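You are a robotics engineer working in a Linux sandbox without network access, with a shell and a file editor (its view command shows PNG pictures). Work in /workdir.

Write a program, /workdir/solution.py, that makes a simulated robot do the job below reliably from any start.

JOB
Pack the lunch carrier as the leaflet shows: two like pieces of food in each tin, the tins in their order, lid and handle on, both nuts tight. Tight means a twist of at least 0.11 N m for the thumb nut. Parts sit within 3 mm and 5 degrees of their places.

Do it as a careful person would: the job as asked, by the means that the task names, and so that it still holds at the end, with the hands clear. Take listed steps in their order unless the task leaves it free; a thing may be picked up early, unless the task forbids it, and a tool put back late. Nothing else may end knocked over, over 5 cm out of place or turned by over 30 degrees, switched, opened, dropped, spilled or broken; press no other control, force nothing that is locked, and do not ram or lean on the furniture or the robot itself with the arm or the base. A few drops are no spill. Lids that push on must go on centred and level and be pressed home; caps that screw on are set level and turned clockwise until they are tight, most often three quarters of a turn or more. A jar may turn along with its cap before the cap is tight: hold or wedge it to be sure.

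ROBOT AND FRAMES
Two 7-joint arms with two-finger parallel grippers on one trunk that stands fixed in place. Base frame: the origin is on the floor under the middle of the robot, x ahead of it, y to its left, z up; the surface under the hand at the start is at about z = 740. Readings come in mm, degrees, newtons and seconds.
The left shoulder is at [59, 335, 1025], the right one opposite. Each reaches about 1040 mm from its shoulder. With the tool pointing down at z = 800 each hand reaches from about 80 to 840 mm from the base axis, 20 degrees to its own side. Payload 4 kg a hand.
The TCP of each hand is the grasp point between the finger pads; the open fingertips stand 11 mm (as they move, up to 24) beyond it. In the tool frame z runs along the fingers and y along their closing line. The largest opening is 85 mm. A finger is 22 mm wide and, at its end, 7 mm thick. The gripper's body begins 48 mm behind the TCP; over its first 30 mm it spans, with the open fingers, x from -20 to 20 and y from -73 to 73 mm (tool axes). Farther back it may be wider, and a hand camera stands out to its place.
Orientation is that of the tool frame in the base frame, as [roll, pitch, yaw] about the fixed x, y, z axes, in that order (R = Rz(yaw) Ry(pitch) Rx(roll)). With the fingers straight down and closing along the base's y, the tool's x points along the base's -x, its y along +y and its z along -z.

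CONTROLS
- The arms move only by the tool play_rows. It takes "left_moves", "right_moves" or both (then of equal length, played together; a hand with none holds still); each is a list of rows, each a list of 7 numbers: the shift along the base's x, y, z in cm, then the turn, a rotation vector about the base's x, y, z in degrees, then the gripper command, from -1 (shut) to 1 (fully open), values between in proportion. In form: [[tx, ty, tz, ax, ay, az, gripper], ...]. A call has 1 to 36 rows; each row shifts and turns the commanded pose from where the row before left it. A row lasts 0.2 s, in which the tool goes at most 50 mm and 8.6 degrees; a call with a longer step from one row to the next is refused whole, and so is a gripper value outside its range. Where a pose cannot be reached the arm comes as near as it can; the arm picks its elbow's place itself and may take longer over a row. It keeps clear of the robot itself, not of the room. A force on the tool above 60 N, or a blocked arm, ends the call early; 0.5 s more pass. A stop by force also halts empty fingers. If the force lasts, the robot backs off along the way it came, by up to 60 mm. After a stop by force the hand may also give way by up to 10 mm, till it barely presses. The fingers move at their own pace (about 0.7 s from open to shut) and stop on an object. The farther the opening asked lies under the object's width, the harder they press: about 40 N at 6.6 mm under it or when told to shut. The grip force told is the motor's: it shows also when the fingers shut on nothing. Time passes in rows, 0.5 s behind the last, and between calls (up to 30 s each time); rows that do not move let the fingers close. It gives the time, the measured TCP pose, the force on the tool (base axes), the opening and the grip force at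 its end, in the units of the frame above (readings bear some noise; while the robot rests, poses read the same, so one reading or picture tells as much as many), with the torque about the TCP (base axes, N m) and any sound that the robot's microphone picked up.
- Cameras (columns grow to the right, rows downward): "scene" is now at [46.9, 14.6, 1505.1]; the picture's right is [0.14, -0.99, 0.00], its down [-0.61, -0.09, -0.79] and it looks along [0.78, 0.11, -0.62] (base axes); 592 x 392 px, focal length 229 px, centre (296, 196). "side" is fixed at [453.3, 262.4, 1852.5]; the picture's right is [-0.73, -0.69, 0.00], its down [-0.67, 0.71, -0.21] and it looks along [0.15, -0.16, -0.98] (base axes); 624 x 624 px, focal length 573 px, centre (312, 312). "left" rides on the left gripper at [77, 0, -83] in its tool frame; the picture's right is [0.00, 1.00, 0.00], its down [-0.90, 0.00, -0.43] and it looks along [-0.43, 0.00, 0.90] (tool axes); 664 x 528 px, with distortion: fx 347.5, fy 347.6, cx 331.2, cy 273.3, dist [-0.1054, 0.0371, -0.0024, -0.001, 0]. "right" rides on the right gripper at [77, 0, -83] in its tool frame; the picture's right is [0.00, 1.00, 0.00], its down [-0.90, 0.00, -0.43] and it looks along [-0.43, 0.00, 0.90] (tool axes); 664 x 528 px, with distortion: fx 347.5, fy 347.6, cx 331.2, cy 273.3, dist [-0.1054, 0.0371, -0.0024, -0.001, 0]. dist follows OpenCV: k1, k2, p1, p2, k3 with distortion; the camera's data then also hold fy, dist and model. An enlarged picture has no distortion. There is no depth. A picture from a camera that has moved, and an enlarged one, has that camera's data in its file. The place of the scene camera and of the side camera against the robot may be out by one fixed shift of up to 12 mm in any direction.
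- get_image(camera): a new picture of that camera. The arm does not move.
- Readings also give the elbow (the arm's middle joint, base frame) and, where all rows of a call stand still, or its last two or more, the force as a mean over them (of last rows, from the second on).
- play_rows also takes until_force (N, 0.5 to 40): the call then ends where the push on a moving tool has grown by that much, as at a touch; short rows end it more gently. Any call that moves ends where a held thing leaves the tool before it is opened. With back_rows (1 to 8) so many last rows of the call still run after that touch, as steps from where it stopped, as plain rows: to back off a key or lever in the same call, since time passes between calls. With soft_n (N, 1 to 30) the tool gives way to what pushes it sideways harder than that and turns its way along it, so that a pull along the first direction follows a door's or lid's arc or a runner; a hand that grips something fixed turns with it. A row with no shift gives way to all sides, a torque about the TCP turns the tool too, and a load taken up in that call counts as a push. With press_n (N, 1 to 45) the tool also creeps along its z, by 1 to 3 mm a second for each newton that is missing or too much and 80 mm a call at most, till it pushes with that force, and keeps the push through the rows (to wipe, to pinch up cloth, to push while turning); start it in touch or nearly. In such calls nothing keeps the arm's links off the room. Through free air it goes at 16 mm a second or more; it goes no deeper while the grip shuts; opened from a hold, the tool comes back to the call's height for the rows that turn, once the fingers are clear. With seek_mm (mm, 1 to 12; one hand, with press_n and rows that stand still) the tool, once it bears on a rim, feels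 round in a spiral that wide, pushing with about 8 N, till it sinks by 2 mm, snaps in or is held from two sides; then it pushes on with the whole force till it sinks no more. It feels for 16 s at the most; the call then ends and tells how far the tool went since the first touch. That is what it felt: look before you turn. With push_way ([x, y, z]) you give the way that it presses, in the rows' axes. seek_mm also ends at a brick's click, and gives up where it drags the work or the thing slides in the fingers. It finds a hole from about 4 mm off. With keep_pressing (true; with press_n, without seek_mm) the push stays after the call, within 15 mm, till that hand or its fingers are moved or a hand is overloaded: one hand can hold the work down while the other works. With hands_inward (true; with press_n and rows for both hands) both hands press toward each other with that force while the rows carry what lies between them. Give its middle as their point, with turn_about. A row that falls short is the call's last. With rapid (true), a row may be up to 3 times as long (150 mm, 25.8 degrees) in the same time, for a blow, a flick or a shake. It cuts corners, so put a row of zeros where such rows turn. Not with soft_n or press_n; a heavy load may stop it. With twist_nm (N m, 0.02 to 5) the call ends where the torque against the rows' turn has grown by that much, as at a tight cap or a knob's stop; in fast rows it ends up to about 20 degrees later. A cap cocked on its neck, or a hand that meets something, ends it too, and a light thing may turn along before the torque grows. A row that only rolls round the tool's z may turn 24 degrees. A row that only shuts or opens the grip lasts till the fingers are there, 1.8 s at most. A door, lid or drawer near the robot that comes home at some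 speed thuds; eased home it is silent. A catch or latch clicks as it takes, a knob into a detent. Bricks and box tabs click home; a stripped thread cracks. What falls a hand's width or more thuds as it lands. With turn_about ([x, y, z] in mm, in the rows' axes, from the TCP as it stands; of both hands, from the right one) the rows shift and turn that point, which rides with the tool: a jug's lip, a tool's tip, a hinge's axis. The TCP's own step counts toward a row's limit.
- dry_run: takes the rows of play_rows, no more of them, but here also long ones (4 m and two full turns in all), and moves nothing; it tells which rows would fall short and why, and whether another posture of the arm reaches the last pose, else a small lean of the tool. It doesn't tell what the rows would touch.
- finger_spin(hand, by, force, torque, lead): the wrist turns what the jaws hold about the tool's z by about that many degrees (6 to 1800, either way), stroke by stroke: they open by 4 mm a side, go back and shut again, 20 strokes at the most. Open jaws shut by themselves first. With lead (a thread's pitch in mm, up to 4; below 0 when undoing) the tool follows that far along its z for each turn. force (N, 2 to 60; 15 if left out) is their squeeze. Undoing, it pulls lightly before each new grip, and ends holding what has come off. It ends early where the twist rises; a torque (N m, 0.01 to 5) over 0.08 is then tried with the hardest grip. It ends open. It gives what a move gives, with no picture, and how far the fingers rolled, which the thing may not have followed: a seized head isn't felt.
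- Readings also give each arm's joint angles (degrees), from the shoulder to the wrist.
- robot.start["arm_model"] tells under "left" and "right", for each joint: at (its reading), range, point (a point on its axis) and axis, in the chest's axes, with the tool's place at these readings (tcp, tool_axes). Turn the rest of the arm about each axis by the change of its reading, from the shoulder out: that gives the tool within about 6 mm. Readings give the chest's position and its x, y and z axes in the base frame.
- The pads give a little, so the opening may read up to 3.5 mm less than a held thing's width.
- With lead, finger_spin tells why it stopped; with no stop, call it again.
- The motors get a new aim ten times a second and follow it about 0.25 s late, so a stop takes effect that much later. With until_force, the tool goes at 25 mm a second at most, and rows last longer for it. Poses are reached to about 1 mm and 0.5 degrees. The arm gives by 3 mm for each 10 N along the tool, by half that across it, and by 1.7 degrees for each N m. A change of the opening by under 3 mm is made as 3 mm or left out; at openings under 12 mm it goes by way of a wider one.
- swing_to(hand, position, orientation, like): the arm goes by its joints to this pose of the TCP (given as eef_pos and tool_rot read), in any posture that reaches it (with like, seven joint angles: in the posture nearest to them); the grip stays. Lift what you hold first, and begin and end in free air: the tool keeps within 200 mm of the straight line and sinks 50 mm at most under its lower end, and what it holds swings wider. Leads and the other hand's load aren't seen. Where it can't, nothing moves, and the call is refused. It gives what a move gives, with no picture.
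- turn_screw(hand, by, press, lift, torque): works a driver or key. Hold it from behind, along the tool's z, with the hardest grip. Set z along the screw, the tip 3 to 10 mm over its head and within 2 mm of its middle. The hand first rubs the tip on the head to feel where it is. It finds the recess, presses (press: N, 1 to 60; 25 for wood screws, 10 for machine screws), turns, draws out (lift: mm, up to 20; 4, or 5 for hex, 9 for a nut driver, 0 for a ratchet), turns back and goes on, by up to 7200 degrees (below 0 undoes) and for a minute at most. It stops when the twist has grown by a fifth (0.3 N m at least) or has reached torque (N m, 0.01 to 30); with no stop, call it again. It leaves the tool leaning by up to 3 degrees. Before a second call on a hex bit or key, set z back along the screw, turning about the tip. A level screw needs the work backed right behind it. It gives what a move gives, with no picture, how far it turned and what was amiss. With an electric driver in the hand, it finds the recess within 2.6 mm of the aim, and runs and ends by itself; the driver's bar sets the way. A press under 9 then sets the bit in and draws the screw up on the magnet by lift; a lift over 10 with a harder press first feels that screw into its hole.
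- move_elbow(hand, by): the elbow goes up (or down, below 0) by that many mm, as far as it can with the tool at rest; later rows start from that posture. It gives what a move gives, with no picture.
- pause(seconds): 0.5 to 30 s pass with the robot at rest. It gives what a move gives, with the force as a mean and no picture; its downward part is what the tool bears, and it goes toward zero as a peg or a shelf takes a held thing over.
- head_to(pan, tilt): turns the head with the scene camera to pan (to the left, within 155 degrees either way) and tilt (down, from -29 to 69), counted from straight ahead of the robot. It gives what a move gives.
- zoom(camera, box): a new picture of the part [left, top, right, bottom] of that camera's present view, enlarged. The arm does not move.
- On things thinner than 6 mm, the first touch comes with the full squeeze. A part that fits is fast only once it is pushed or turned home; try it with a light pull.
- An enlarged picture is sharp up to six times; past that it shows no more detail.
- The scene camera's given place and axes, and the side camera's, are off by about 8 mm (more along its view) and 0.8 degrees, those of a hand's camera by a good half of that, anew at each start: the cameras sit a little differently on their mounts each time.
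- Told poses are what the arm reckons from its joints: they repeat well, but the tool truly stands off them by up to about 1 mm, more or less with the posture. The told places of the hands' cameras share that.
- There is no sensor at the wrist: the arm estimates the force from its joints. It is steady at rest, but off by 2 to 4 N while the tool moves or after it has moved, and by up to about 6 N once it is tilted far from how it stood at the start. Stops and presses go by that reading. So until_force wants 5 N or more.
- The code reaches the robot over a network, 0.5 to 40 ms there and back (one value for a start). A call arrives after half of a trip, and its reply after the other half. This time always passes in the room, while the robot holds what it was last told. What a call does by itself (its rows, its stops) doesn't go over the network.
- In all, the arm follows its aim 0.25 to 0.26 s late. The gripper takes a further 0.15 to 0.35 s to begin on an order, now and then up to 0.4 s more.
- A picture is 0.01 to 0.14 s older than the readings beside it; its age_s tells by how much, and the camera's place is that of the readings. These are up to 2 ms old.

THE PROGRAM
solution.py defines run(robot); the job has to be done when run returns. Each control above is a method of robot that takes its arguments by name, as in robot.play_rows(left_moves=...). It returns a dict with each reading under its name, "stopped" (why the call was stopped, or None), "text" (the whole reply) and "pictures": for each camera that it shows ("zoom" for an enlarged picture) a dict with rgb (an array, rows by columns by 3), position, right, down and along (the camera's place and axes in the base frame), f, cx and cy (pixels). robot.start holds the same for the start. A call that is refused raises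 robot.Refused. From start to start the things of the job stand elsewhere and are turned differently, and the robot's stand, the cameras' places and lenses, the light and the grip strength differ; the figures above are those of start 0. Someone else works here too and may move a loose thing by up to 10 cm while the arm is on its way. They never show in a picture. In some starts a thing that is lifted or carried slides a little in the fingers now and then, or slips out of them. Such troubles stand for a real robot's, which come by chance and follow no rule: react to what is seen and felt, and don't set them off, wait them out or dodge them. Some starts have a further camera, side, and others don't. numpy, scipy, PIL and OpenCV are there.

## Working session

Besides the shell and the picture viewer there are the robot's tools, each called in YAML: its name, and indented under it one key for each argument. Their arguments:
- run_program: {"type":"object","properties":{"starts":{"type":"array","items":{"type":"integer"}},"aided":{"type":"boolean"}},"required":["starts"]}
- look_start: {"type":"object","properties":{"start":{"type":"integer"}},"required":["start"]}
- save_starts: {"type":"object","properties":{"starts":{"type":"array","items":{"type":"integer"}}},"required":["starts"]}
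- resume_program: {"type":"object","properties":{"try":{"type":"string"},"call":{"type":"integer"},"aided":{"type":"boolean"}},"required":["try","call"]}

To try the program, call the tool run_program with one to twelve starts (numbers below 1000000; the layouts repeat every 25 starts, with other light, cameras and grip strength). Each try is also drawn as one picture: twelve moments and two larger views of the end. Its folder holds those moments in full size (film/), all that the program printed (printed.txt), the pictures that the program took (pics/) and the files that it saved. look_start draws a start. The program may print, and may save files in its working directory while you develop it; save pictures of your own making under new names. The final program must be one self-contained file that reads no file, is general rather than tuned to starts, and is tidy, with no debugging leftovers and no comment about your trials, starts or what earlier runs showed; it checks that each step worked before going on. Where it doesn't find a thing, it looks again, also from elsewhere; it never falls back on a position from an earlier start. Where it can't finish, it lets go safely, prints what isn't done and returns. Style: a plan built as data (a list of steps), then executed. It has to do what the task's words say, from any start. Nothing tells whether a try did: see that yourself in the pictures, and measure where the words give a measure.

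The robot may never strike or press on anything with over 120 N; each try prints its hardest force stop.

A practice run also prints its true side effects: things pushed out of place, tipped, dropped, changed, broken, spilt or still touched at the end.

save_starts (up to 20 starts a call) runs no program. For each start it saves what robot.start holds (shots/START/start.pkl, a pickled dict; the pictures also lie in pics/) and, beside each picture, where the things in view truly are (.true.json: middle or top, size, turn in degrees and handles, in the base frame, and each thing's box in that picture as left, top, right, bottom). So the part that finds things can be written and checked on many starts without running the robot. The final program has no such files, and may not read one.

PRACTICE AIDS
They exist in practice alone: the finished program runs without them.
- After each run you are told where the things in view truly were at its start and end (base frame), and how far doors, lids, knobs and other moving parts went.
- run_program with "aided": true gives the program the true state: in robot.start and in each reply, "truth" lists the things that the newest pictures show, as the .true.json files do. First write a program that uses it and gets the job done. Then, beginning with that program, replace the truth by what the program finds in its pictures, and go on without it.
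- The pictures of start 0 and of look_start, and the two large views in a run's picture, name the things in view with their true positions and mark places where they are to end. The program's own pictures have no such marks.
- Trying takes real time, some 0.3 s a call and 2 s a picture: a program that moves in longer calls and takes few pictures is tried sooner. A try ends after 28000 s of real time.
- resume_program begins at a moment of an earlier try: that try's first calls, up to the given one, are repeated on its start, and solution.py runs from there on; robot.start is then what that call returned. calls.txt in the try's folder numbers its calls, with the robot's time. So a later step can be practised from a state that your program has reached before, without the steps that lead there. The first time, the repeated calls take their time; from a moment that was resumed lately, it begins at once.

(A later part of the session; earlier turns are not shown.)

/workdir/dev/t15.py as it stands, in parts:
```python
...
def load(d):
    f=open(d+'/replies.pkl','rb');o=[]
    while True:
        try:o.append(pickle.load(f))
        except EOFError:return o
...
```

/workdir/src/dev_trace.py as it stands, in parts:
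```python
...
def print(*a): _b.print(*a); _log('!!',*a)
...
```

```bash
cd /workdir && sed -n 1,320p src/p7_job*
```

```text
# ---------------------------------------------------------------------------------- the job

PARKING = {"left": pointing((430, 480, 1020), 180), "right": pointing((450, -380, 1020), 180)}
SURVEY_STOPS = {"left": (570, 350, 130), "right": (-290, -60)}
SURVEY_STANCES = ((510, 1060, 35), (590, 1020, 20), (440, 1040, 40))  # x, z and tilt
LOOKOUTS = ((0, 70), (0, -70), (80, 0), (-80, 0))
HOVER = 7
LEAST_HOLD = 0.7
NUDGES = ((0, 0), (0, 0), (1.3, 0), (-1.3, 0), (0, 1.3), (0, -1.3))
NUT_SEAT, NUT_ON_ROD, NUT_GRIP, PITCH = 135, 141, 27.5, 1
RUN_DOWN = 360 * (NUT_ON_ROD - NUT_SEAT - 0.6) / PITCH  # the turn that leaves a nut just loose
HALF_STROKE = 40
TIGHT_TWIST = 0.2  # N m; well over the 0.11 asked for, as the arm's reading is coarse


class Packer:
    """The robot at its bench; its steps can be begun again after any trouble."""

    def __init__(self, robot):
        link = Link(robot)
        self.arms = self.turner, self.helper = Arm(link, "left"), Arm(link, "right")
        self.bench = Bench()
        self.dice = np.random.default_rng(0)  # so that a second attempt differs from the first

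    # Moving and looking

    def use(self, arm):
        """Sends the other arm out of this one's way."""
        for other in self.arms:
            if other is not arm:
                self.park(other)
        arm.is_parked = False

    def park(self, arm):
        if not arm.is_parked:
            arm.travel(PARKING[arm.side])
            arm.is_parked = True

    def reset(self, arm):
        """Parks an empty hand with its arm in an easy posture."""
        arm.move(*arm.ladder(arm.tool, TRAVEL_HEIGHT + 30))
        arm.swing(PARKING[arm.side])
        arm.is_parked = True

    def circle(self, arm, point, height):
        """Slanting views of a point from all round, with the hand at this height."""
        self.use(arm)
        views, outward = [], bearing(point - arm.shoulder)
        tool = arm.tool if arm.load else pointing(point, outward + 180, 20)
        distance = 0.36 * (height + 80 - point[2])
        for shift in carried(spin(outward + 45), spot(0, distance)[::4]):
            arm.travel(overlook(arm, tool, point + shift, height), height)
            views.append(self.look(arm))
        return views

    def scan(self, arm, x, z, tilt):
        """Views of this arm's side of the table; they also calibrate its camera."""
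        self.use(arm)
        snapshots = []
        arm.opening = FULL_OPENING
        for y in SURVEY_STOPS[arm.side]:
            arm.move(pointing((x, y, z), 180, tilt))
            snapshots.append(arm.snap())
            arm.set_jaws(FULL_OPENING - arm.opening)
            snapshots.append(arm.snap())
        arm.calibrate(snapshots)
        return [arm.view(snapshot) for snapshot in snapshots]

    def overview(self, stance):
        for arm in self.arms:
            self.reset(arm)
        return [view for arm in self.arms[::-1] for view in self.scan(arm, *stance)]

    def survey(self):
        """Finds everything on the table, from other stances if the first does not do."""
        for stance in SURVEY_STANCES:
            missing = self.bench.take_stock(self.overview(stance))
            if not missing:
                return
        raise Trouble(f"not seen: {', '.join(missing)}")

    def look(self, arm):
        """A view past the fingers and their load, which also tells how the load lies in them."""
        view, thing = arm.view(), arm.load
        if thing is None:
            return view
        kind = thing.kind
        frame, quality = fit(kind.shape, [view], view.tool @ inv(arm.anchor), kind.play)
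        slipped = best_of(kind.shape, [view], kind.slips(view.tool, arm.anchor), 0.7)
        slipped, merit = fit(kind.shape, [view], slipped, kind.play, FINE)
        if merit > quality + 0.03:
            frame, quality, arm.anchor = slipped, merit, inv(slipped) @ view.tool
        is_felt = arm.reading("finger_force") > LEAST_HOLD and abs(arm.gap - kind.jaws.width) < 2.8
        if not (is_felt or kind in FOODS and quality > 0.45):
            thing.frame, thing.is_lost, arm.load = levelled(frame, TABLE), True, None
            raise Trouble(f"the {thing.name} is not in the hand")
        thing.frame, arm.grip = frame, inv(frame) @ view.tool
        return view.cover(thing.hulls())

    def seek(self, arm, thing):
        """Looks for a thing round about its last place, and then over the whole table."""
        views = self.circle(arm, place_of(thing.frame), TRAVEL_HEIGHT + 20)
        if self.bench.follow(thing, views, 240):
            return
        if arm.load or not self.bench.follow(thing, views + self.overview(SURVEY_STANCES[0]), 1000):
            raise Trouble(f"the {thing.name} is not to be seen")

    def nearest_arm(self, thing):
        return min(self.arms, key=lambda arm: apart(pose(arm.shoulder), thing.frame))

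    def find(self, arm, thing, view):
        """Measures a thing and its neighbours; tells whether it was where it was expected."""
        bench, expected = self.bench, thing.frame
        if not bench.follow(thing, [view]):
            self.seek(arm, thing)
            return False
        for other in bench.loose:
            rim = carried(other.frame, spot(other.kind.ring[1], other.kind.radius + 5))
            if (other not in (thing, arm.load) and apart(other.frame, thing.frame) < 260
                    and view.shows(view.project(rim)).all()):
                bench.follow(other, [view])
        turn = 0 if thing.kind.is_round else wrap(yaw_of(thing.frame) - yaw_of(expected))
        return apart(thing.frame, expected) < 10 and abs(turn) < 8

    # Taking

    def approach(self, thing, choose):
        """Brings a hand just over a thing; `choose` gives the cost, arm, grip and tool pose.

        Returns the arm and the tool pose in which it is to shut.
        """
        bench = self.bench
        body = bench.carrier if thing in bench.seats else thing
        for _ in range(4):
            cost, arm, grip, tool = choose()
            if not np.isfinite(cost):
                raise Trouble(f"no hand can take the {thing.name}")
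            self.use(arm)
            arm.rise()
            arm.opening = thing.kind.jaws.opening
            arm.travel(overlook(arm, tool, place_of(thing.frame), TRAVEL_HEIGHT))
            planned, far = levelled(thing.frame), arm.view()
            if not self.find(arm, body, far):
                continue
            if thing.kind.is_round:
                planned = pose(place_of(planned)) @ spin(yaw_of(tool @ inv(grip)))
                thing.frame = pose(place_of(thing.frame)) @ spin(yaw_of(planned))
            hold = inv(planned) @ tool
            arm.travel(raised(thing.frame @ hold, 45))
            near = arm.view()
            if bench.confirm(body, [near]) and bench.confirm(body, [far, near]):
                return arm, thing.frame @ hold
        raise Trouble(f"the {thing.name} does not stay in one place")

    def grasp(self, arm, thing, tool):
        """Goes down to the tool pose, shuts the fingers and checks what lies between them."""
        kind = thing.kind
        if kind in FOODS:
            arm.move(raised(tool, 8))
            arm.feel(raised(tool, -14), force=5, step=2.5)
            lift = arm.tool[2, 3] + 3.8 - 0.06 * tilt_of(tool) - tool[2, 3]
            if not -6 < lift < 3:
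                raise Trouble(f"the fingers did not find the floor by the {thing.name}")
            arm.move(raised(tool, lift))
        elif arm.feel(tool, force=7) and not arm.is_at(tool):
            raise Trouble(f"the fingers met something by the {thing.name}")
        self.close_on(arm, thing, kind.jaws)

    def close_on(self, arm, thing, jaws):
        for tighter in (0, 0.9, 1.8):
            force = arm.squeeze(max(jaws.squeeze - tighter, 0))
            if force > LEAST_HOLD and abs(arm.gap - jaws.width) < 2.8:
                return
            arm.set_jaws(jaws.opening)
        raise Trouble(f"the fingers did not close on the {thing.name}")

    def turn_up(self, thing):
        """Turns a fallen thing toward upright by tilting the hand; if that fails, it goes back."""
        jaws = thing.kind.fall.jaws
        arm, pick, put = choose_turn(self.arms, self.bench, thing, self.dice)
        self.use(arm)
        arm.rise()
        arm.opening = jaws.opening
        arm.travel(raised(pick, 40))
        if arm.feel(pick, force=7) and not arm.is_at(pick):
            raise Trouble(f"the fingers met something by the {thing.name}")
        self.close_on(arm, thing, jaws)
        grip = inv(thing.frame) @ arm.tool
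        for tool, height in ((put, 12), (pick, 40)):
            with suppress(Trouble):
                arm.travel(raised(tool, height))
                arm.feel(tool, force=6)
                break
        thing.frame = arm.tool @ inv(grip)
        arm.set_jaws(jaws.opening)
        self.reset(arm)

    def retrieve(self, thing):
        """Finds a thing that is lost and stands it up if it has fallen over."""
        bench = self.bench
        for _ in range(5):
            self.seek(self.nearest_arm(thing), thing)
            if not thing.kind.fall:
                return
            thing.is_lost = True
            height = max([thing.frame[2, 3] + thing.kind.height + 90]
                         + [other.frame[2, 3] + other.kind.height + 45 for other in bench.others()
                            if apart(other.frame, thing.frame) < 330])
            views = self.circle(self.nearest_arm(thing), place_of(thing.frame), height)
            if not bench.follow(thing, views, 70):
                raise Trouble(f"the {thing.name} is not to be seen from near by")
            if slant_of(thing.frame) < 15:
                return
            thing.is_lost = True
            self.turn_up(thing)
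        raise Trouble(f"the {thing.name} does not stand up")

    def take(self, thing, goal):
        """Picks a thing up in a way that suits its goal, and returns the arm."""
        if thing.is_lost:
            self.retrieve(thing)
        arm, tool = self.approach(thing, lambda: choose_grasp(self.arms, self.bench, thing, goal))
        self.grasp(arm, thing, tool)
        grip = inv(thing.frame) @ arm.tool
        if thing.kind.is_round:
            grip = pose((0, -grip[1, 3], 0)) @ grip
        arm.load, arm.grip, arm.anchor = thing, grip, grip
        arm.move(raised(arm.tool, 25), step=9)
        return arm

    # Putting

    def let_go(self, arm):
        thing = arm.load
        thing.frame, arm.load = arm.tool @ inv(arm.grip), None
        arm.set_jaws(thing.kind.jaws.release)

    def carrying_height(self, arm):
        """The tool's height at which its load passes over everything."""
        return self.bench.top() + 18 + arm.grip[2, 3]

    def set_down(self, arm, goal):
        """Stands the load at a free place."""
        thing = arm.load
        self.look(arm)
        cost, tool = way_down(arm, self.bench, thing, arm.grip, goal)
        if not np.isfinite(cost):
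            raise Trouble(f"the {thing.name} cannot be set down")
        rest = tool @ inv(arm.grip)
        arm.travel(raised(tool, 20), self.carrying_height(arm))
        self.look(arm)
        arm.feel(raised(rest @ arm.grip, 0.5 if thing.kind in FOODS else -2), force=6, step=3)
        self.let_go(arm)
        thing.frame = levelled(thing.frame, goal[2, 3])

    def put_aside(self, arm):
        """Stands the load on the table near its arm."""
        self.set_down(arm, handy_places(self.bench, arm.load, arm)[0])

    def guide(self, kind, seat):
        """The edges of the carrier that a part of this kind has to be fitted to."""
        shape = self.bench.carrier_kind().shape

        def near_rod(eye):
            edges = shape(eye)
            return edges[norm(edges[:, :2] - seat[:2, 3], axis=1) < 14]

        return {NUT: near_rod, TIN: self.bench.rods_shape, HANDLE: self.bench.rods_shape}.get(kind, shape)

    def bring(self, arm, seat):
        """Carries the load to the carrier; returns its seated pose on that and a view of it."""
        bench, thing, carrier = self.bench, arm.load, self.bench.carrier
        view = self.look(arm)
        for _ in range(3):
            goal = carrier.frame @ seat
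            cost, tool = way_down(arm, bench, thing, arm.grip, goal)
            if not np.isfinite(cost):
                raise Trouble(f"the {thing.name} cannot be brought to its place")
            rest = inv(carrier.frame) @ tool @ inv(arm.grip)
            above = raised(tool, self.carrying_height(arm) - tool[2, 3])
            eye = place_of(inv(carrier.frame) @ above @ arm.mount)
            edges = [carried(carrier.frame, shape(eye)[:, :3])
                     for shape in (self.guide(thing.kind, seat), bench.carrier_kind().shape)]
            enough = 0.5 if thing.kind in FOODS else 1
            arm.travel(vantage(arm, view, above, *edges, enough), above[2, 3])
            view = self.look(arm)
            if self.find(arm, carrier, view):
                return rest, view
        raise Trouble("the carrier does not stay in one place")

    def aim(self, arm, rest, entry, far):
        """Holds the load just over where it enters and measures it against the carrier."""
        bench, kind, carrier = self.bench, arm.load.kind, self.bench.carrier
        hover = raised(carrier.frame @ rest @ arm.grip, entry + HOVER + 5 * (kind is NUT))
        arm.travel(hover, max(arm.tool[2, 3], hover[2, 3]))
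        views = [far, self.look(arm)]
        if not bench.confirm(carrier, views):
            raise Trouble("the carrier has been moved")
        spread = (1, 1, FIXED, FIXED, FIXED, FIXED if kind is NUT else 2)
        frame, quality = settle(self.guide(kind, rest), views, carrier.frame, spread)
        if quality > 0.35:
            bench.note(carrier, frame)

    def sound(self, arm, goal, entry):
        """Feels how low a nut hangs in the fingers, by setting its rim on the rod's tip."""
        tool = raised(goal @ arm.grip, entry) @ pose((0, 5.5, 0))
        arm.move(raised(tool, HOVER + 5))
        if not arm.feel(raised(tool, -9), force=7, step=2):
            raise Trouble("the nut did not meet the rod")
        sag = arm.tool[2, 3] + 1 - tool[2, 3]
        sight = place_of(arm.tool @ inv(arm.grip)) - place_of(arm.tool @ arm.mount)
        arm.anchor = inv(pose(-sag * sight / sight[2]) @ arm.tool @ inv(arm.grip)) @ arm.tool
        arm.move(raised(arm.tool, 4))
        self.look(arm)

    def lower(self, arm, goal, entry):
        """Feels the load down from over its entry; tells whether it has reached its goal."""
        thing, tool = arm.load, goal @ arm.grip
        if thing.kind in FOODS:
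            arm.move(raised(tool, entry))
```

```bash
cd /workdir && sed -n 320,600p src/p7_job*; cat src/dev_rec.py src/dev_trace.py dev/x_fall.py
```

```text
            arm.move(raised(tool, entry))
            for _ in range(2):
                if arm.tool[2, 3] > tool[2, 3] + 3:
                    arm.feel(raised(tool, 1), force=6)
            return arm.tool[2, 3] < tool[2, 3] + 10
        force = 6 if thing.kind is TIN else 9
        arm.move(raised(tool, entry + 4))
        arm.feel(raised(tool, max(entry - 10, -3)), force=force, step=2)
        self.look(arm)
        height = thing.frame[2, 3] - goal[2, 3]
        if height < entry - 3 and tilt_of(thing.frame) < 3 and entry > 10:
            arm.feel(raised(arm.tool, -height - 2), force=force + 2, step=5)
            self.look(arm)
            height = thing.frame[2, 3] - goal[2, 3]
        return height < 2.5 and tilt_of(thing.frame) < 4

    def sits(self, thing, seat, views):
        """Whether the views show a part at its seat, or as near to it as it is to be got."""
        bench, kind = self.bench, thing.kind
        guess = levelled(thing.frame, (bench.carrier.frame @ seat)[2, 3])
        frame, quality = settle(kind.shape, views, guess, kind.standing)
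        if kind not in FOODS:
            frame, quality = fit(kind.shape, views, frame, (2, 2, 2, 2, 2, kind.standing[5]))
        bench.seats[thing] = seat
        is_seen = bench.confirm(bench.carrier, views) and quality > 0.45
        error = inv(thing.frame) @ frame
        tolerance = 8 if kind in FOODS and thing.placings > 2 else 2.5
        if is_seen and norm(place_of(error)) < tolerance and tilt_of(error) < 2.5:
            return True
        del bench.seats[thing]
        thing.frame, thing.is_lost = frame if is_seen else guess, not is_seen
        return False

    def inspect(self, arm, thing, seat):
        """Looks whether a part that has been let go sits at its seat, and notes it as packed."""
        thing.placings += 1
        arm.move(raised(arm.tool, 45))
        views, height = [arm.view()], self.bench.top() + 75
        for x, y in ((0, 0), *LOOKOUTS[:2]):
            point = place_of(thing.frame) + (0.6 * x, 0.6 * y, 0)
            arm.travel(overlook(arm, arm.tool, point, height), height)
            views.append(arm.view())
            if self.sits(thing, seat, views):
                return
        raise Trouble(f"the {thing.name} does not sit right")

    # Steps

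    def pack(self, name, seat):
        """Brings a loose part of this name to its seat on the carrier."""
        bench = self.bench
        arm = next((arm for arm in self.arms if arm.load), None)
        if arm is None:
            goal = bench.carrier.frame @ seat
            thing = min((thing for thing in bench.loose if thing.name == name),
                        key=lambda thing: (not thing.is_lost, apart(thing.frame, goal)))
            arm = self.take(thing, goal)
        thing = arm.load
        entry = {TIN: ROD_TOP - EAR_UNDERSIDE - seat[2, 3], HANDLE: ROD_TOP - seat[2, 3],
                 NUT: ROD_TOP - seat[2, 3], LID: LID_SPIGOT}.get(thing.kind, TIN_HEIGHT - TIN_FLOOR)
        for number, (x, y) in enumerate(NUDGES):
            if number < 3:
                rest, far = self.bring(arm, seat)
            self.aim(arm, rest, entry, far)
            if thing.kind is NUT and number < 3:
                self.sound(arm, bench.carrier.frame @ rest, entry)
            nudge = pose(arm.tool[:3, :3] @ (x, y, 0) * (1, 1, 0))
            if self.lower(arm, nudge @ bench.carrier.frame @ rest, entry):
                self.let_go(arm)
                self.inspect(arm, thing, seat)
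                return
        self.put_aside(arm)
        raise Trouble(f"the {thing.name} does not go in")

    def draw_near(self):
        """Slides the carrier by its tin to where both hands can work on it."""
        bench, carrier = self.bench, self.bench.carrier
        target = work_spot(bench, self.turner, self.helper)
        for nut in [thing for thing in bench.loose if thing.kind is NUT]:
            holder = next((arm for arm in self.arms if arm.load is nut), None)
            if holder or nut.is_lost or is_in_the_way([nut.frame], carrier.frame, target)[0]:
                goal = place_aside(bench, nut, target, self.turner)
                self.set_down(holder or self.take(nut, goal), goal)
        for _ in range(3):
            skew = wrap(yaw_of(target) - yaw_of(carrier.frame), 180)
            if apart(carrier.frame, target) < 12 and abs(skew) < 8:
                return
            self.slide(target)
        raise Trouble("the carrier does not come along")

    def slide(self, target):
        bench, carrier, tin = self.bench, self.bench.carrier, self.bench.packed(TIN)[-1]
        arm, tool = self.approach(tin, lambda: choose_slide(self.arms, bench, tin, target))
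        self.grasp(arm, tin, tool)
        arm.feel(tool, *slide_tools(arm, bench, tool, target), force=15, step=8)
        bench.note(carrier, levelled(arm.tool @ inv(tool) @ carrier.frame, carrier.frame[2, 3]))
        arm.set_jaws(TIN.jaws.release)
        arm.travel(overlook(arm, arm.tool, place_of(carrier.frame), TRAVEL_HEIGHT))
        self.find(arm, carrier, arm.view())

    # Nuts

    def stroke(self, nut):
        """The first and last tool pose of a clockwise stroke that keeps clear of the handle."""
        arm = self.turner
        outward = bearing(place_of(nut.frame) - place_of(self.bench.carrier.frame))
        angles = outward + np.arange(HALF_STROKE, -HALF_STROKE - 1, -2)
        tools = pointing(place_of(nut.frame) + (0, 0, NUT_GRIP), angles)
        able = (np.abs(arm.twist(tools) - 180) < TWIST_SPAN + 8) & (arm.overreach(tools) < 0)
        if able.sum() < 15:
            raise Trouble("the nut is out of reach")
        return tools[able][[0, -1]]

    def gauge(self, nut, height=0):
        """Looks from both ends of the stroke; returns how far the nut stands over its seat."""
        arm, bench, carrier = self.turner, self.bench, self.bench.carrier
        shape, views = bench.carrier_kind().shape, []
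        for end in (1, 0):
            tool = raised(self.stroke(nut)[end], height)
            if not arm.is_at(tool):
                arm.move(tool, turn=20)
            views.append(arm.view())
            top, quality = fit(nut_shape, views, nut.frame, (2, 2, 1, FIXED, FIXED, FIXED))
            guess = pose((place_of(top) - place_of(nut.frame)) * (1, 1, 0)) @ carrier.frame
            turns = turned(guess, np.outer(np.arange(-30, 5), (0, 0, 1)), place_of(top))
            frame, merit = fit(shape, views, best_of(shape, views, turns, 0.8),
                               (1, 1, 1, FIXED, FIXED, 2))
            if min(quality, merit) < 0.4:
                raise Trouble("the nut is not where it was")
            bench.seats[nut] = inv(frame) @ top
            bench.note(carrier, frame)
        return nut.frame[2, 3] - TABLE - NUT_SEAT

    def reach_for(self, nut):
        """Puts the open fingers round a nut; returns how far that stands over its seat."""
        arm, carrier = self.turner, self.bench.carrier
        self.use(arm)
        arm.rise()
        arm.opening = NUT.jaws.release
        middle = place_of(raised(carrier.frame, NUT_SEAT))
        arm.travel(overlook(arm, self.stroke(nut)[1], middle, TRAVEL_HEIGHT + 20))
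        self.find(arm, carrier, arm.view())
        arm.travel(raised(self.stroke(nut)[1], 30))
        gap = self.gauge(nut, 30)
        if arm.feel(self.stroke(nut)[0], force=7):
            raise Trouble("the fingers met something by the nut")
        return gap

    def turn(self, nut, is_near, balks):
        """One stroke. `balks` counts how often in a row the twist has ended the turning."""
        arm, (first, last) = self.turner, self.stroke(nut)
        if norm(place_of(first) - place_of(arm.tool)) > 0.8:
            arm.move(first)
        arm.set_jaws(NUT.jaws.squeeze)
        if abs(arm.gap - NUT.jaws.width) > 2.5:
            raise Trouble("the fingers did not close on the nut")
        while balks < 3 and (left := wrap(yaw_of(arm.tool) - yaw_of(last))) > 8:
            yaw = yaw_of(arm.tool)
            rows = arm.rows([raised(last, -PITCH * left / 360)], 1, 5 if is_near else 14)
            has_balked = arm.play(rows, twist_nm=TIGHT_TWIST * (1 if is_near else 2))
            progress = wrap(yaw - yaw_of(arm.tool))
            nut.wound += progress
            balks = (balks if progress < 25 else 0) + bool(has_balked)
            if not has_balked:
                break
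        arm.set_jaws(NUT.jaws.release)
        return balks

    def nut_on(self, side):
        return next(nut for nut in self.bench.packed(NUT) if self.bench.seats[nut][0, 3] * side > 0)

    def run_down(self, side):
        """Turns a nut down to just over its seat."""
        nut = self.nut_on(side)
        gap, balks = self.reach_for(nut), 0
        for _ in range(40):
            if gap < 0.3 or gap < 2 and (nut.wound > RUN_DOWN or balks >= 3):
                return
            if balks >= 3:
                raise Trouble("the nut is stuck above its seat")
            balks = self.turn(nut, gap < 1.8 or balks > 0, balks)
            gap = self.gauge(nut)
        raise Trouble("the nut does not run down")

    def tighten(self):
        """Gives the nuts a stroke each in turn, until three strokes running end at a tight one."""
        tight = 0
        for side in SIDES * 10:
            nut = self.nut_on(side)
            self.reach_for(nut)
            balks = self.turn(nut, True, 0)
            tight = tight + 1 if self.gauge(nut) < 2 and balks >= 3 else 0
            if tight == 3:
                return
        raise Trouble("the nuts do not come tight")

    # Clearing up

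    def finish(self):
        for arm in self.arms:
            self.park(arm)

    def recover(self):
        """Brings the hands up and finds out what they still hold."""
        for arm in self.arms:
            if arm.load:
                arm.move(*arm.ladder(arm.tool, self.carrying_height(arm)))
                with suppress(Trouble):
                    self.look(arm)
            if not (arm.load or arm.is_parked):
                if arm.reading("finger_force") > LEAST_HOLD:
                    arm.set_jaws(min(arm.gap + 10, FULL_OPENING))
                self.reset(arm)

    def retire(self):
        """Puts down what is held and takes the hands away."""
        self.recover()
        for arm in self.arms:
            if arm.load:
                self.put_aside(arm)
        self.finish()


@dataclass(frozen=True)
class Step:
    title: str
    action: Callable
    arguments: tuple = ()


def packing(name, x=0, y=0, z=0):
    return Step(f"pack the {name}", Packer.pack, (name, pose((x, y, z))))


def filling(food, tier):
    height = FRAME_TOP + TIN_HEIGHT * tier + TIN_FLOOR
    return [packing(food, y=29 * side, z=height) for side in SIDES]


PLAN = [
    Step("find the parts", Packer.survey),
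    packing("green tin", z=FRAME_TOP),
    Step("draw the carrier near", Packer.draw_near),
    *filling("vine leaf", 0),
    packing("red tin", z=FRAME_TOP + TIN_HEIGHT),
    *filling("kibbeh", 1),
    packing("yellow tin", z=FRAME_TOP + 2 * TIN_HEIGHT),
    *filling("biscuit", 2),
    packing("lid", z=121),
    packing("handle", z=131),
    packing("nut", x=ROD_X, z=NUT_ON_ROD),
    Step("run the first nut down", Packer.run_down, (1,)),
    packing("nut", x=-ROD_X, z=NUT_ON_ROD),
    Step("run the second nut down", Packer.run_down, (-1,)),
    Step("tighten both nuts", Packer.tighten),
    Step("take the hands away", Packer.finish),
]
ATTEMPTS = 8


def run(robot):
    packer = Packer(robot)
    for number, step in enumerate(PLAN):
        for attempt in range(ATTEMPTS):
            try:
                if attempt:
                    packer.recover()
                step.action(packer, *step.arguments)
                break
            except Trouble as trouble:
                print(f"{step.title}: {trouble}")
        else:
            with suppress(Trouble):
                packer.retire()
            print("Not done: " + "; ".join(step.title for step in PLAN[number:]))
            return
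    print("The lunch carrier is packed.")


# ---- development harness
import pickle as _pickle, builtins as _b, time as _time, traceback as _tb
np.set_printoptions(precision=1, suppress=True, linewidth=220)
_LOG = open('log.txt', 'w')
def _log(*a): _b.print(*a, file=_LOG, flush=True)
class _Rec:
    def __init__(s, robot):
        s.r = robot; s.start = robot.start; s.Refused = robot.Refused; s.n = 0; s.f = open('replies.pkl', 'wb'); s.truth = {}; s.t = 0; s.keep('start', {}, robot.start)
    def keep(s, name, k, o):
        d = dict(o); d['pictures'] = {c: {a: b for a, b in p.items() if a != 'rgb'} for c, p in (o.get('pictures') or {}).items()}
        _pickle.dump((s.n, name, k, d), s.f); s.f.flush(); s.t = o.get('time_s', s.t)
        new = {}
        for t in o.get('truth') or []: new.setdefault(t['name'], []).append(t)
        s.truth = new if o.get('pictures') else s.truth
    def __getattr__(s, name):
        def f(**k):
            s.n += 1
            try: o = getattr(s.r, name)(**k)
            except s.Refused as e: _log(f'  #{s.n} {name} REFUSED {e}'); raise
            s.keep(name, k, o)
            if name != 'get_image' and 'left_eef_pos' in o:
                h = k.get('hand') or ('left' if 'left_moves' in k else 'right')
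                extra = [l for l in o['text'].split('\n') if not l.startswith(('left', 'right', 'time_s', 'chest', 'head'))]
                opt = {a: b for a, b in k.items() if not a.endswith('moves') and name == 'play_rows'}
                _log(f"  #{s.n} {h[0]} {o['time_s']} n{len(k.get(h + '_moves', []))}", *[np.array(o[h + '_' + a]) for a in ('eef_pos', 'tool_rot', 'force')], 'Tz', o[h + '_torque'][2], 'g', o[h + '_finger_gap'], o[h + '_finger_force'], 'j7', o[h + '_joint angles'][6], opt or '', extra or '')
            return o
        return f
_fit=fit; _run=run; _R=[None]; _P=[None]
_NAMES={'tin_shape':' tin','frame_shape':'frame','lid_shape':'lid','handle_shape':'handle','nut_shape':'nut','shape':'frame','rods_shape':'frame','near_rod':'frame'}
import sys as _sys
def _s(T): return f'{np.round(place_of(T),1)} y{yaw_of(T):.1f} t{tilt_of(T):.1f}'
def fit(shape,views,guess,spread,*a):
    f,q=_fit(shape,views,guess,spread,*a); who=_sys._getframe(1).f_code.co_name
    k=1
    while who in('confirm','settle','sits'): k+=1; who=_sys._getframe(k).f_code.co_name
    if who not in('locate','calibrate','try_rest'):
        nm=_NAMES.get(shape.__name__); d=inv(guess)@f
        ts=[t for n,l in _R[0].truth.items() for t in l if (nm in n if nm else any(w in n for w in('vine','kibbeh','biscuit')))]
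        tr=''
        if ts:
            h=lambda t:(t['foot_top_z'][1]-t['foot_top_z'][0])/2
            t=min(ts,key=lambda t:norm(np.array(t['centre'])-carried(f,np.array([[0,0,h(t)]]))[0]))
            e=carried(f,np.array([[0,0,h(t) if t['tilt']<3 else {' tin':20,'handle':31,'lid':14.5,'nut':8}.get(nm,11)]]))[0]-t['centre']
            tr=f"| err {e} yaw {wrap(yaw_of(f)-t['yaw'],180):.1f} ttilt {t['tilt']}"
        _log(f'     {who} {shape.__name__[:6]} v{len(views)} q{q:.2f} {_s(f)} d{place_of(d)}{turn_of(d)}',tr)
    return f,q
_ranked=ranked; _ct=choose_turn
def _near(name,p):
    key={'nut':'thumb nut'}.get(name,name); ts=[t for n,l in _R[0].truth.items() for t in l if key in n]
    t=min(ts,key=lambda t:norm(p-t['centre']),default=None)
    return t and (t['centre'],t['tilt'])
def ranked(s):
    s=list(s); fr=_sys._getframe(1)
    if fr.f_code.co_name=='rummage':
        th=fr.f_locals['thing']; s.sort(key=lambda x:-x[0]); c=lambda f:carried(f,np.array([[0,0,th.kind.height/2]]))[0]
        _log('XX  rummage',th.name,f'#{_R[0].n}',[(round(float(q),2),*c(f).round().astype(int).tolist(),round(slant_of(f))) for q,f in s[:3]],'true',_near(th.name,c(s[0][1] if s else th.frame)))
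    return _ranked(s)
def choose_turn(arms,b,th,d):
    arm,pick,put=_ct(arms,b,th,d); sg=lambda T:round(tilt_of(T)*np.sign(T[2,0]))
    _log(f'XX  turn #{_R[0].n} {arm.side[0]} {sg(pick)} tw{arm.twist(pick)-180:.0f} -> {sg(put)} tw{arm.twist(put)-180:.0f} {place_of(put).round()} left {slant_of(put@inv(pick)@th.frame):.0f}')
    return arm,pick,put
def print(*a): _b.print(*a); _log('!!',*a)
def _step(step):
    def act(p,*a):
        _P[0]=p; _log(f'== {step.title} #{_R[0].n} t{_R[0].t} cpu{_time.process_time():.0f}'); return step.action(p,*a)
    return Step(step.title,act,step.arguments)
PLAN=[_step(s) for s in PLAN][:_LAST]
def run(robot):
    _R[0]=robot if isinstance(robot,_Rec) else _Rec(robot)
    try: _run(_R[0])
    except Exception: _log(_tb.format_exc()); _b.print(_tb.format_exc()[-600:])
    _log(f'== end #{_R[0].n} t{_R[0].t} cpu{_time.process_time():.0f}')

def _fall(p):
    b=p.bench; rng=np.random.default_rng(int(abs(place_of(b.carrier.frame)[0]*100)))
    first=lambda k:[t for t in b.parts if t.kind is k]
    jobs=[(first(NUT)[0],0),(first(HANDLE)[0],1),(first(KIBBEH)[0],1),(first(BISCUIT)[0],1),(first(NUT)[1],0)]
    for thing,tilted in jobs:
        try:
            _log('XX',thing.name,f'#{_R[0].n} t{_R[0].t}')
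            places=free_places(b,thing); goal=places[np.argmin(apart(places,pose((680,place_of(thing.frame)[1],0)))+rng.uniform(0,80,len(places)))] if tilted else thing.frame
            globals()['way_down']=lambda arm,bench,thing,grip,goal:(0,goal@grip)
            try: arm=p.take(thing,goal)
            finally: globals()['way_down']=_wd
            if tilted and thing.kind is HANDLE:
                arm.travel(raised(arm.tool,60),900); arm.move(arm.within_reach(turned(arm.tool,45*rng.choice([-1,1])*thing.frame[:3,0]))); arm.set_jaws(60)
            elif tilted:
                pt=place_of(goal)+(0,0,rng.uniform(55,110))
                arm.travel(pointing(pt,bearing(pt-arm.shoulder)+180+rng.uniform(-40,40),rng.uniform(45,62)),950)
                arm.set_jaws(thing.kind.jaws.opening)
            else:
                arm.move(arm.within_reach(raised(arm.tool,rng.uniform(5,70))))
                arm.opening=thing.kind.jaws.opening
                arm.play([[0,0,12,0,0,0]]*4+[STILL])
            thing.frame=levelled(arm.tool@inv(arm.grip),TABLE); thing.is_lost=True; arm.load=None
        except Trouble as e:
            _log('XX trouble in setup',thing.name,e)
            if not any(a.load for a in p.arms) and not thing.is_lost: p.recover(); continue
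        for attempt in range(3):
            try:
                p.recover()
                for a in p.arms:
                    if a.load: p.put_aside(a); thing.is_lost=True
                p.retrieve(thing); _log('XX  DONE',_near(thing.name,place_of(thing.frame)),place_of(thing.frame)); break
            except Trouble as e: _log('XX  trouble',f'#{_R[0].n}',e)
        else: _log('XX  FAILED'); thing.is_lost=True
    p.recover()
_wd=way_down
PLAN=[PLAN[0],_step(Step('fall',_fall))]
```

```bash
cd /workdir && ls runs | tail -12 && python3 - <<'E'
import pickle,numpy as np
np.set_printoptions(precision=0,suppress=True,linewidth=200)
import glob
f=open(glob.glob('runs/031_start10/replies.pkl')[0],'rb');R=[]
while True:
    try:R.append(pickle.load(f))
    except EOFError:break
for j in R[0][3]['arm_model']['left'] if isinstance(R[0][3]['arm_model']['left'],list) else R[0][3]['arm_model']['left'].items(): print(j)
E
grep -n "XX  turn" runs/031_start10/log.txt | head -20
```

```text
030_start19
030_start23
030_start3
030_start7
031_start1
031_start10
031_start2
031_start4
031_start5
031_start6
031_start8
031_start9
('at', [-7.61, 22.84, -32.9, 79.45, 12.32, 81.23, 154.91])
('range', [[-175.0, 175.0], [-126.0, 126.0], [-175.0, 175.0], [2.0, 145.0], [-175.0, 175.0], [-117.0, 117.0], [-175.0, 175.0]])
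('point', [[60.0, 330.0, -128.4], [59.3, 335.3, 0.0], [139.4, 352.5, 193.9], [217.9, 357.6, 389.1], [402.0, 264.5, 358.8], [496.8, 219.9, 342.7], [496.8, 219.7, 175.3]])
('axis', [[0.0, 0.0, -1.0], [-0.1325, 0.9912, 0.0], [0.3848, 0.0514, 0.9216], [0.3849, 0.8986, -0.2109], [0.8952, -0.4191, -0.1517], [0.424, 0.9057, 0.0], [0.0007, -0.0004, -1.0]])
('slides', [False, False, False, False, False, False, False])
('tcp', [496.9, 219.7, 33.2])
('tool_axes', [[-1.0, 0.0, -0.0007], [0.0, 1.0, -0.0004], [0.0007, -0.0004, -1.0]])
48:XX  turn #55 l 62 tw-2 -> -35 tw-33 [540. 197. 767.] left 83
65:XX  turn #76 l -35 tw43 -> 62 tw34 [520. 205. 762.] left 83
90:XX  turn #106 l 62 tw-3 -> -35 tw-33 [540. 197. 767.] left 83
107:XX  turn #127 l -35 tw80 -> 62 tw34 [520. 205. 762.] left 83
132:XX  turn #157 l -35 tw21 -> 62 tw34 [520. 205. 762.] left 83
158:XX  turn #188 r 62 tw23 -> -35 tw-51 [ 645. -283.  767.] left 83
181:XX  turn #216 r -25 tw99 -> 62 tw45 [ 627. -282.  762.] left 3
331:XX  turn #397 r -25 tw-52 -> 62 tw76 [ 723. -241.  763.] left 18
389:XX  turn #458 l -35 tw80 -> 62 tw34 [522. 205. 769.] left 83
414:XX  turn #488 l 62 tw-63 -> -35 tw-33 [539. 198. 774.] left 83
437:XX  turn #516 l -35 tw-24 -> 62 tw34 [522. 205. 769.] left 83
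463:XX  turn #547 l 62 tw30 -> -35 tw-33 [539. 198. 774.] left 83
480:XX  turn #568 r -35 tw100 -> 62 tw-2 [ 702. -320.  769.] left 83
504:XX  turn #597 r 62 tw100 -> -35 tw73 [ 715. -312.  774.] left 83
527:XX  turn #625 r -35 tw-87 -> 62 tw-2 [ 702. -320.  769.] left 83
550:XX  turn #653 r 62 tw84 -> -35 tw73 [ 715. -312.  774.] left 83
573:XX  turn #681 r -35 tw90 -> 62 tw-2 [ 702. -320.  769.] left 83
597:XX  turn #709 r -35 tw-91 -> 62 tw-2 [ 702. -320.  769.] left 83
620:XX  turn #737 r 62 tw85 -> -35 tw73 [ 715. -312.  774.] left 83
643:XX  turn #765 r -35 tw106 -> 62 tw-2 [ 702. -320.  769.] left 83
```

```bash
cd /workdir && cat > dev/jj.py <<'E'
import pickle,numpy as np,sys
np.set_printoptions(precision=0,suppress=True,linewidth=200)
f=open(f'runs/{sys.argv[1]}/replies.pkl','rb');R=[]
while True:
    try:R.append(pickle.load(f))
    except EOFError:break
a,b=int(sys.argv[2]),int(sys.argv[3])
for n,name,k,o in R:
    if a<=n<=b and 'left_eef_pos' in o and name!='get_image':
        h=k.get('hand') or ('left' if 'left_moves' in k else 'right')
        print(n,name[:5],h[0],np.array(o[h+'_eef_pos']),np.array(o[h+'_tool_rot']),np.array(o[h+'_joint angles']),o[h+'_finger_gap'],o['stopped'])
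E
python3 dev/jj.py 031_start10 55 100
```

```text
56 play_ l [ 360.  221. 1000.] [-180.  -20.  -29.] [-56. -16. -54. 126. -30.  49.  47.] 42.2 None
57 play_ l [ 423.  142. 1001.] [180. -52. -30.] [ -50.   -4.  -66.  145. -138.   19.  144.] 42.2 None
58 play_ l [424. 141. 998.] [180. -52. -30.] [ -62.   -5.  -77.  145. -136.   21.  143.] 42.2 None
59 play_ l [ 424.  141. 1030.] [180. -52. -30.] [ -28.  -10.  -42.  141. -108.   18.  114.] 42.2 None
60 swing l [ 430.  480. 1020.] [180.   0.   0.] [-19.  14.   4.  95.  -1.  71.  23.] 42.2 None
61 play_ l [ 288.   84. 1020.] [180. -20. -29.] [  7.  -8. -41. 121.   2.  46. -20.] 42.2 None
63 play_ l [ 454.   32. 1020.] [180. -20. -29.] [ 10.  18. -38.  98.  21.  50. -27.] 42.2 None
65 play_ l [ 508.  198. 1020.] [-180.  -20.  -29.] [-20.  15. -41. 102.   8.  47.   6.] 42.2 None
67 play_ l [ 341.  251. 1021.] [-180.  -20.  -29.] [-31. -15. -29. 126. -22.  52.  43.] 42.2 None
69 play_ l [320.  98. 932.] [180. -20. -29.] [ -72.  -11. -106.  130.  -19.   28.    9.] 42.2 None
71 play_ l [444.  57. 932.] [-180.  -20.  -29.] [-107.  -25. -126.  112.  -37.   37.   30.] 42.2 None
73 play_ l [484. 181. 932.] [180. -20. -29.] [-128.  -21. -129.  115.  -40.   39.   53.] 42.2 None
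75 play_ l [360. 222. 932.] [180. -20. -29.] [-105.   -1. -114.  135.  -16.   27.   33.] 42.2 None
77 play_ l [ 360.  221. 1000.] [180. -20. -29.] [-109.   12. -130.  126.    8.   42.    5.] 42.2 None
78 play_ l [463. 115. 807.] [-180.   35.   30.] [-146.  -62. -133.   78.  -53.   96.   -8.] 42.2 None
79 play_ l [463. 114. 768.] [-180.   35.   30.] [-147.  -66. -134.   78.  -54.   92.   -6.] 42.2 None
80 play_ l [463. 114. 767.] [-180.   35.   30.] [-147.  -66. -134.   78.  -54.   92.   -6.] 24.8 None
81 play_ l [463. 114. 767.] [-180.   35.   30.] [-147.  -66. -134.   78.  -54.   92.   -6.] 24.8 None
82 play_ l [463. 114. 767.] [-180.   35.   30.] [-147.  -66. -134.   78.  -54.   92.   -6.] 24.8 None
83 play_ l [463. 114. 767.] [-180.   35.   30.] [-147.  -66. -134.   78.  -54.   92.   -6.] 24.8 None
84 play_ l [521. 205. 950.] [179. -62.   1.] [-105.  -40. -113.  145.   10.  -43.  -46.] 24.8 None
85 play_ l [521. 205. 946.] [179. -62.   1.] [-102.  -46. -106.  145.   18.  -45.  -57.] 24.8 None
86 play_ l [463. 114. 807.] [-180.   35.   30.] [-151.  -58. -144.   78.  -45.   90.  -12.] 24.8 None
87 play_ l [464. 114. 768.] [-180.   35.   30.] [-150.  -63. -142.   78.  -49.   88.   -9.] 24.8 None
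88 play_ l [464. 114. 768.] [-180.   35.   30.] [-150.  -63. -142.   78.  -49.   88.   -9.] 41.5 None
89 play_ l [ 463.  115. 1030.] [-180.   35.   30.] [-150.  -44. -138.   63.  -42.  115.  -25.] 41.5 None
90 swing l [ 430.  480. 1020.] [180.  -0.   0.] [-20.  14.   3.  95.  -1.  71.  23.] 41.5 None
91 play_ l [ 289.   85. 1020.] [-180.  -20.  -29.] [  7.  -8. -41. 120.   2.  47. -21.] 41.5 None
93 play_ l [ 456.   31. 1019.] [-180.  -20.  -29.] [ 10.  18. -38.  98.  22.  50. -27.] 41.5 None
95 play_ l [ 509.  199. 1020.] [180. -20. -29.] [-19.  14. -39. 102.   7.  47.   8.] 41.5 None
97 play_ l [ 342.  250. 1019.] [180. -20. -29.] [-31. -15. -29. 126. -22.  52.  43.] 41.5 None
99 play_ l [320.  98. 933.] [-180.  -20.  -29.] [ -72.  -11. -106.  130.  -17.   28.    6.] 41.5 None
```

```bash
cd /workdir && grep -n -B6 "met something" runs/031_start*/log.txt | cut -c1-260 | head -60
```

```text
runs/031_start2/log.txt-226-  #274 r 572.5 n8 [ 657.1 -183.6  931.1] [-179.9  -20.     8.9] [0.4 0.3 0. ] Tz 0.04 g 56.4 0.1 j7 -7.6  
runs/031_start2/log.txt-227-XX  rummage kibbeh #275 [(0.62, 786, -215, 760, 105), (0.54, 786, -214, 762, 75), (0.5, 792, -213, 753, 180)] true ([787.0, -215.0, 758.0], 106)
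runs/031_start2/log.txt-228-XX  turn #275 r 55 tw8 -> -25 tw69 [ 700. -209.  771.] left 25
runs/031_start2/log.txt-229-  #276 r 577.5 n4 [ 656.9 -183.5 1000.3] [-179.9  -20.     8.9] [-0.3 -0.3 -0.4] Tz -0.06 g 56.4 0.1 j7 -7.0  
runs/031_start2/log.txt-230-  #277 r 581.0 n15 [ 779.  -217.3  808.6] [179.8 -55.1  14.6] [-0.6  0.9  1.5] Tz -0.1 g 56.4 0.0 j7 12.0  
runs/031_start2/log.txt-231-  #278 r 583.6 n10 [ 778.8 -217.3  779.9] [179.7 -54.9  14.7] [0.1 1.6 2.1] Tz -0.13 g 56.4 0.0 j7 12.1 {'until_force': 7} ["stopped in row 10 (right hand): the force on the tool changed by as much as was asked; the commanded pose n
runs/031_start2/log.txt:232:XX  trouble #278 the fingers met something by the kibbeh
--
runs/031_start2/log.txt-243-  #295 r 612.9 n8 [ 657.5 -183.7  930.8] [-180.   -19.9    9. ] [1.2 0.5 0.6] Tz -0.05 g 56.4 0.2 j7 -8.5  
runs/031_start2/log.txt-244-XX  rummage kibbeh #296 [(0.65, 786, -215, 760, 105), (0.55, 786, -214, 762, 75), (0.47, 793, -213, 753, 180)] true ([787.0, -215.0, 758.0], 106)
runs/031_start2/log.txt-245-XX  turn #296 r 55 tw8 -> -35 tw-84 [ 700. -224.  767.] left 15
runs/031_start2/log.txt-246-  #297 r 618.2 n4 [ 657.3 -183.8 1000.2] [-180.   -19.9    9. ] [-0.5 -0.7 -0.8] Tz 0.04 g 56.4 0.0 j7 -7.7  
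runs/031_start2/log.txt-247-  #298 r 621.7 n15 [ 778.3 -216.9  809.3] [179.7 -55.1  14.9] [-0.8  1.4  1.5] Tz 0.09 g 56.4 0.0 j7 9.3  
runs/031_start2/log.txt-248-  #299 r 624.5 n11 [ 779.5 -216.4  779.7] [179.6 -54.8  15. ] [-0.6  1.8  0.2] Tz -0.11 g 56.4 0.1 j7 11.1 {'until_force': 7} ["stopped in row 11 (right hand): the force on the tool changed by as much as was asked; the commanded pos
runs/031_start2/log.txt:249:XX  trouble #299 the fingers met something by the kibbeh
--
runs/031_start2/log.txt-260-  #316 r 654.2 n8 [ 657.1 -183.3  931.2] [-179.9  -20.1    9.1] [0.8 0.5 0.3] Tz -0.02 g 56.4 0.1 j7 -8.8  
runs/031_start2/log.txt-261-XX  rummage kibbeh #317 [(0.61, 786, -215, 760, 105), (0.52, 786, -215, 762, 75), (0.51, 792, -213, 753, 180)] true ([787.0, -215.0, 758.0], 106)
runs/031_start2/log.txt-262-XX  turn #317 r 55 tw8 -> -35 tw-84 [ 700. -224.  767.] left 15
runs/031_start2/log.txt-263-  #318 r 659.3 n4 [ 657.1 -183.6 1000.1] [-179.9  -20.1    9. ] [ 0.8 -0.1  0.9] Tz -0.04 g 56.4 0.0 j7 -8.0  
runs/031_start2/log.txt-264-  #319 r 662.8 n15 [ 778.4 -216.8  809. ] [179.5 -54.9  14.9] [-0.9  1.6  0.7] Tz -0.07 g 56.4 0.0 j7 7.8  
runs/031_start2/log.txt-265-  #320 r 665.4 n10 [ 779.6 -216.5  780.3] [-179.8  -55.2   14.3] [0.  1.8 2. ] Tz -0.05 g 56.4 0.1 j7 7.7 {'until_force': 7} ["stopped in row 10 (right hand): the force on the tool changed by as much as was asked; the commanded pose
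runs/031_start2/log.txt:266:XX  trouble #320 the fingers met something by the kibbeh
--
runs/031_start5/log.txt-149-XX  rummage handle #179 [(0.43, 585, -201, 757, 94), (0.41, 618, -250, 753, 94)] true ([619.0, -256.0, 760.0], 81)
runs/031_start5/log.txt-150-XX  turn #179 r -25 tw9 -> 62 tw32 [546.  94. 798.] left 7
runs/031_start5/log.txt-151-  #180 r 373.1 n4 [ 419.6 -198.4 1000.6] [-179.8  -20.3   13.2] [-1.4  0.4  0.5] Tz -0.1 g 84.8 0.0 j7 -12.0  
runs/031_start5/log.txt-152-  #181 r 375.6 n17 [ 583.3 -196.4 1000.3] [179.8  23.5  24.9] [-0.6  0.5  1.7] Tz 0.27 g 84.8 0.1 j7 13.0  
runs/031_start5/log.txt-153-  #182 r 377.5 n6 [ 606.7 -190.5  803.2] [180.   24.8  24.8] [-0.3  2.   1.7] Tz 0.25 g 84.8 0.0 j7 11.7  
runs/031_start5/log.txt-154-  #183 r 379.6 n10 [ 608.7 -190.2  784.2] [179.8  25.2  25.2] [-0.3  2.6  1.8] Tz 0.51 g 84.8 0.1 j7 11.8 {'until_force': 7} ["stopped in row 8 (right hand): the force on the tool changed by as much as was asked; the commanded pose 
runs/031_start5/log.txt:155:XX  trouble #183 the fingers met something by the handle
--
runs/031_start8/log.txt-340-  #410 r 899.2 n8 [ 553.2 -168.9  879.3] [-179.8  -19.9   13.9] [ 0.2 -1.4  0.3] Tz 0.33 g 56.3 0.1 j7 -8.9  
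runs/031_start8/log.txt-341-XX  rummage kibbeh #411 [(0.65, 666, -188, 760, 105), (0.55, 666, -189, 762, 75), (0.42, 671, -184, 753, 180)] true ([665.0, -189.0, 758.0], 106)
runs/031_start8/log.txt-342-XX  turn #411 r -35 tw-137 -> 62 tw-12 [ 582. -275.  761.] left 8
runs/031_start8/log.txt-343-  #412 r 905.3 n5 [ 553.1 -169.5 1000.3] [-179.8  -19.9   13.9] [ 0.5 -0.9  0.1] Tz 0.16 g 56.3 0.1 j7 -7.0  
runs/031_start8/log.txt-344-  #413 r 912.0 n31 [ 662.1 -192.5  812.2] [ 179.7   34.8 -134.9] [-0.1 -2.6  0.2] Tz 0.29 g 56.3 0.0 j7 -72.7  
runs/031_start8/log.txt-345-  #414 r 914.6 n10 [ 662.2 -191.3  782.3] [-179.9   34.9 -135.3] [-1.6 -2.5  0.5] Tz 0.18 g 56.3 0.0 j7 -63.5 {'until_force': 7} ["stopped in row 10 (right hand): the force on the tool changed by as much as was asked; the commanded 
runs/031_start8/log.txt:346:XX  trouble #414 the fingers met something by the kibbeh
--
runs/031_start8/log.txt-357-  #431 r 945.7 n8 [ 552.7 -169.2  878.6] [179.7 -20.   13.7] [ 1.7 -1.8 -0.3] Tz 0.31 g 56.3 0.0 j7 -8.5  
runs/031_start8/log.txt-358-XX  rummage kibbeh #432 [(0.68, 666, -188, 760, 105), (0.57, 666, -189, 762, 75)] true ([665.0, -189.0, 758.0], 106)
runs/031_start8/log.txt-359-XX  turn #432 r -35 tw-136 -> 62 tw-12 [ 582. -275.  761.] left 8
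runs/031_start8/log.txt-360-  #433 r 951.1 n5 [ 552.4 -169.2 1000.7] [179.7 -20.   13.7] [ 0.8 -1.1 -0.1] Tz 0.18 g 56.3 0.1 j7 -7.2  
runs/031_start8/log.txt-361-  #434 r 957.8 n30 [ 662.7 -191.8  812.4] [-179.7   35.  -134.7] [ 0.7 -2.3  0.6] Tz 0.47 g 56.3 0.1 j7 -70.9  
runs/031_start8/log.txt-362-  #435 r 960.3 n10 [ 662.7 -191.   781.6] [-179.6   34.5 -134.3] [ 0.3 -2.1  0.5] Tz 0.44 g 56.3 0.2 j7 -64.4 {'until_force': 7} ["stopped in row 10 (right hand): the force on the tool changed by as much as was asked; the commanded 
runs/031_start8/log.txt:363:XX  trouble #435 the fingers met something by the kibbeh
--
runs/031_start8/log.txt-374-  #452 r 991.1 n8 [ 553.2 -168.8  879.7] [-180.   -19.9   13.7] [ 0.5 -1.6 -0.3] Tz 0.16 g 56.3 0.0 j7 -7.9  
runs/031_start8/log.txt-375-XX  rummage kibbeh #453 [(0.68, 666, -188, 760, 105), (0.56, 666, -189, 762, 75)] true ([665.0, -189.0, 758.0], 106)
runs/031_start8/log.txt-376-XX  turn #453 r -35 tw-137 -> 62 tw-12 [ 582. -275.  761.] left 8
runs/031_start8/log.txt-377-  #454 r 996.7 n5 [ 552.9 -169.   999.9] [-180.   -20.    13.7] [-0.4 -0.6 -0.9] Tz 0.14 g 56.3 0.2 j7 -6.7  
runs/031_start8/log.txt-378-  #455 r 1003.4 n31 [ 662.3 -191.7  812.2] [ 179.7   34.9 -135.4] [-0.2 -2.9  0.7] Tz 0.46 g 56.3 0.1 j7 -71.6  
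runs/031_start8/log.txt-379-  #456 r 1006.0 n10 [ 662.6 -191.7  782.8] [-179.9   35.1 -135.2] [-0.3 -2.9  3.4] Tz 0.39 g 56.3 0.0 j7 -62.8 {'until_force': 7} ["stopped in row 10 (right hand): the force on the tool changed by as much as was asked; the commanded
runs/031_start8/log.txt:380:XX  trouble #456 the fingers met something by the kibbeh
```

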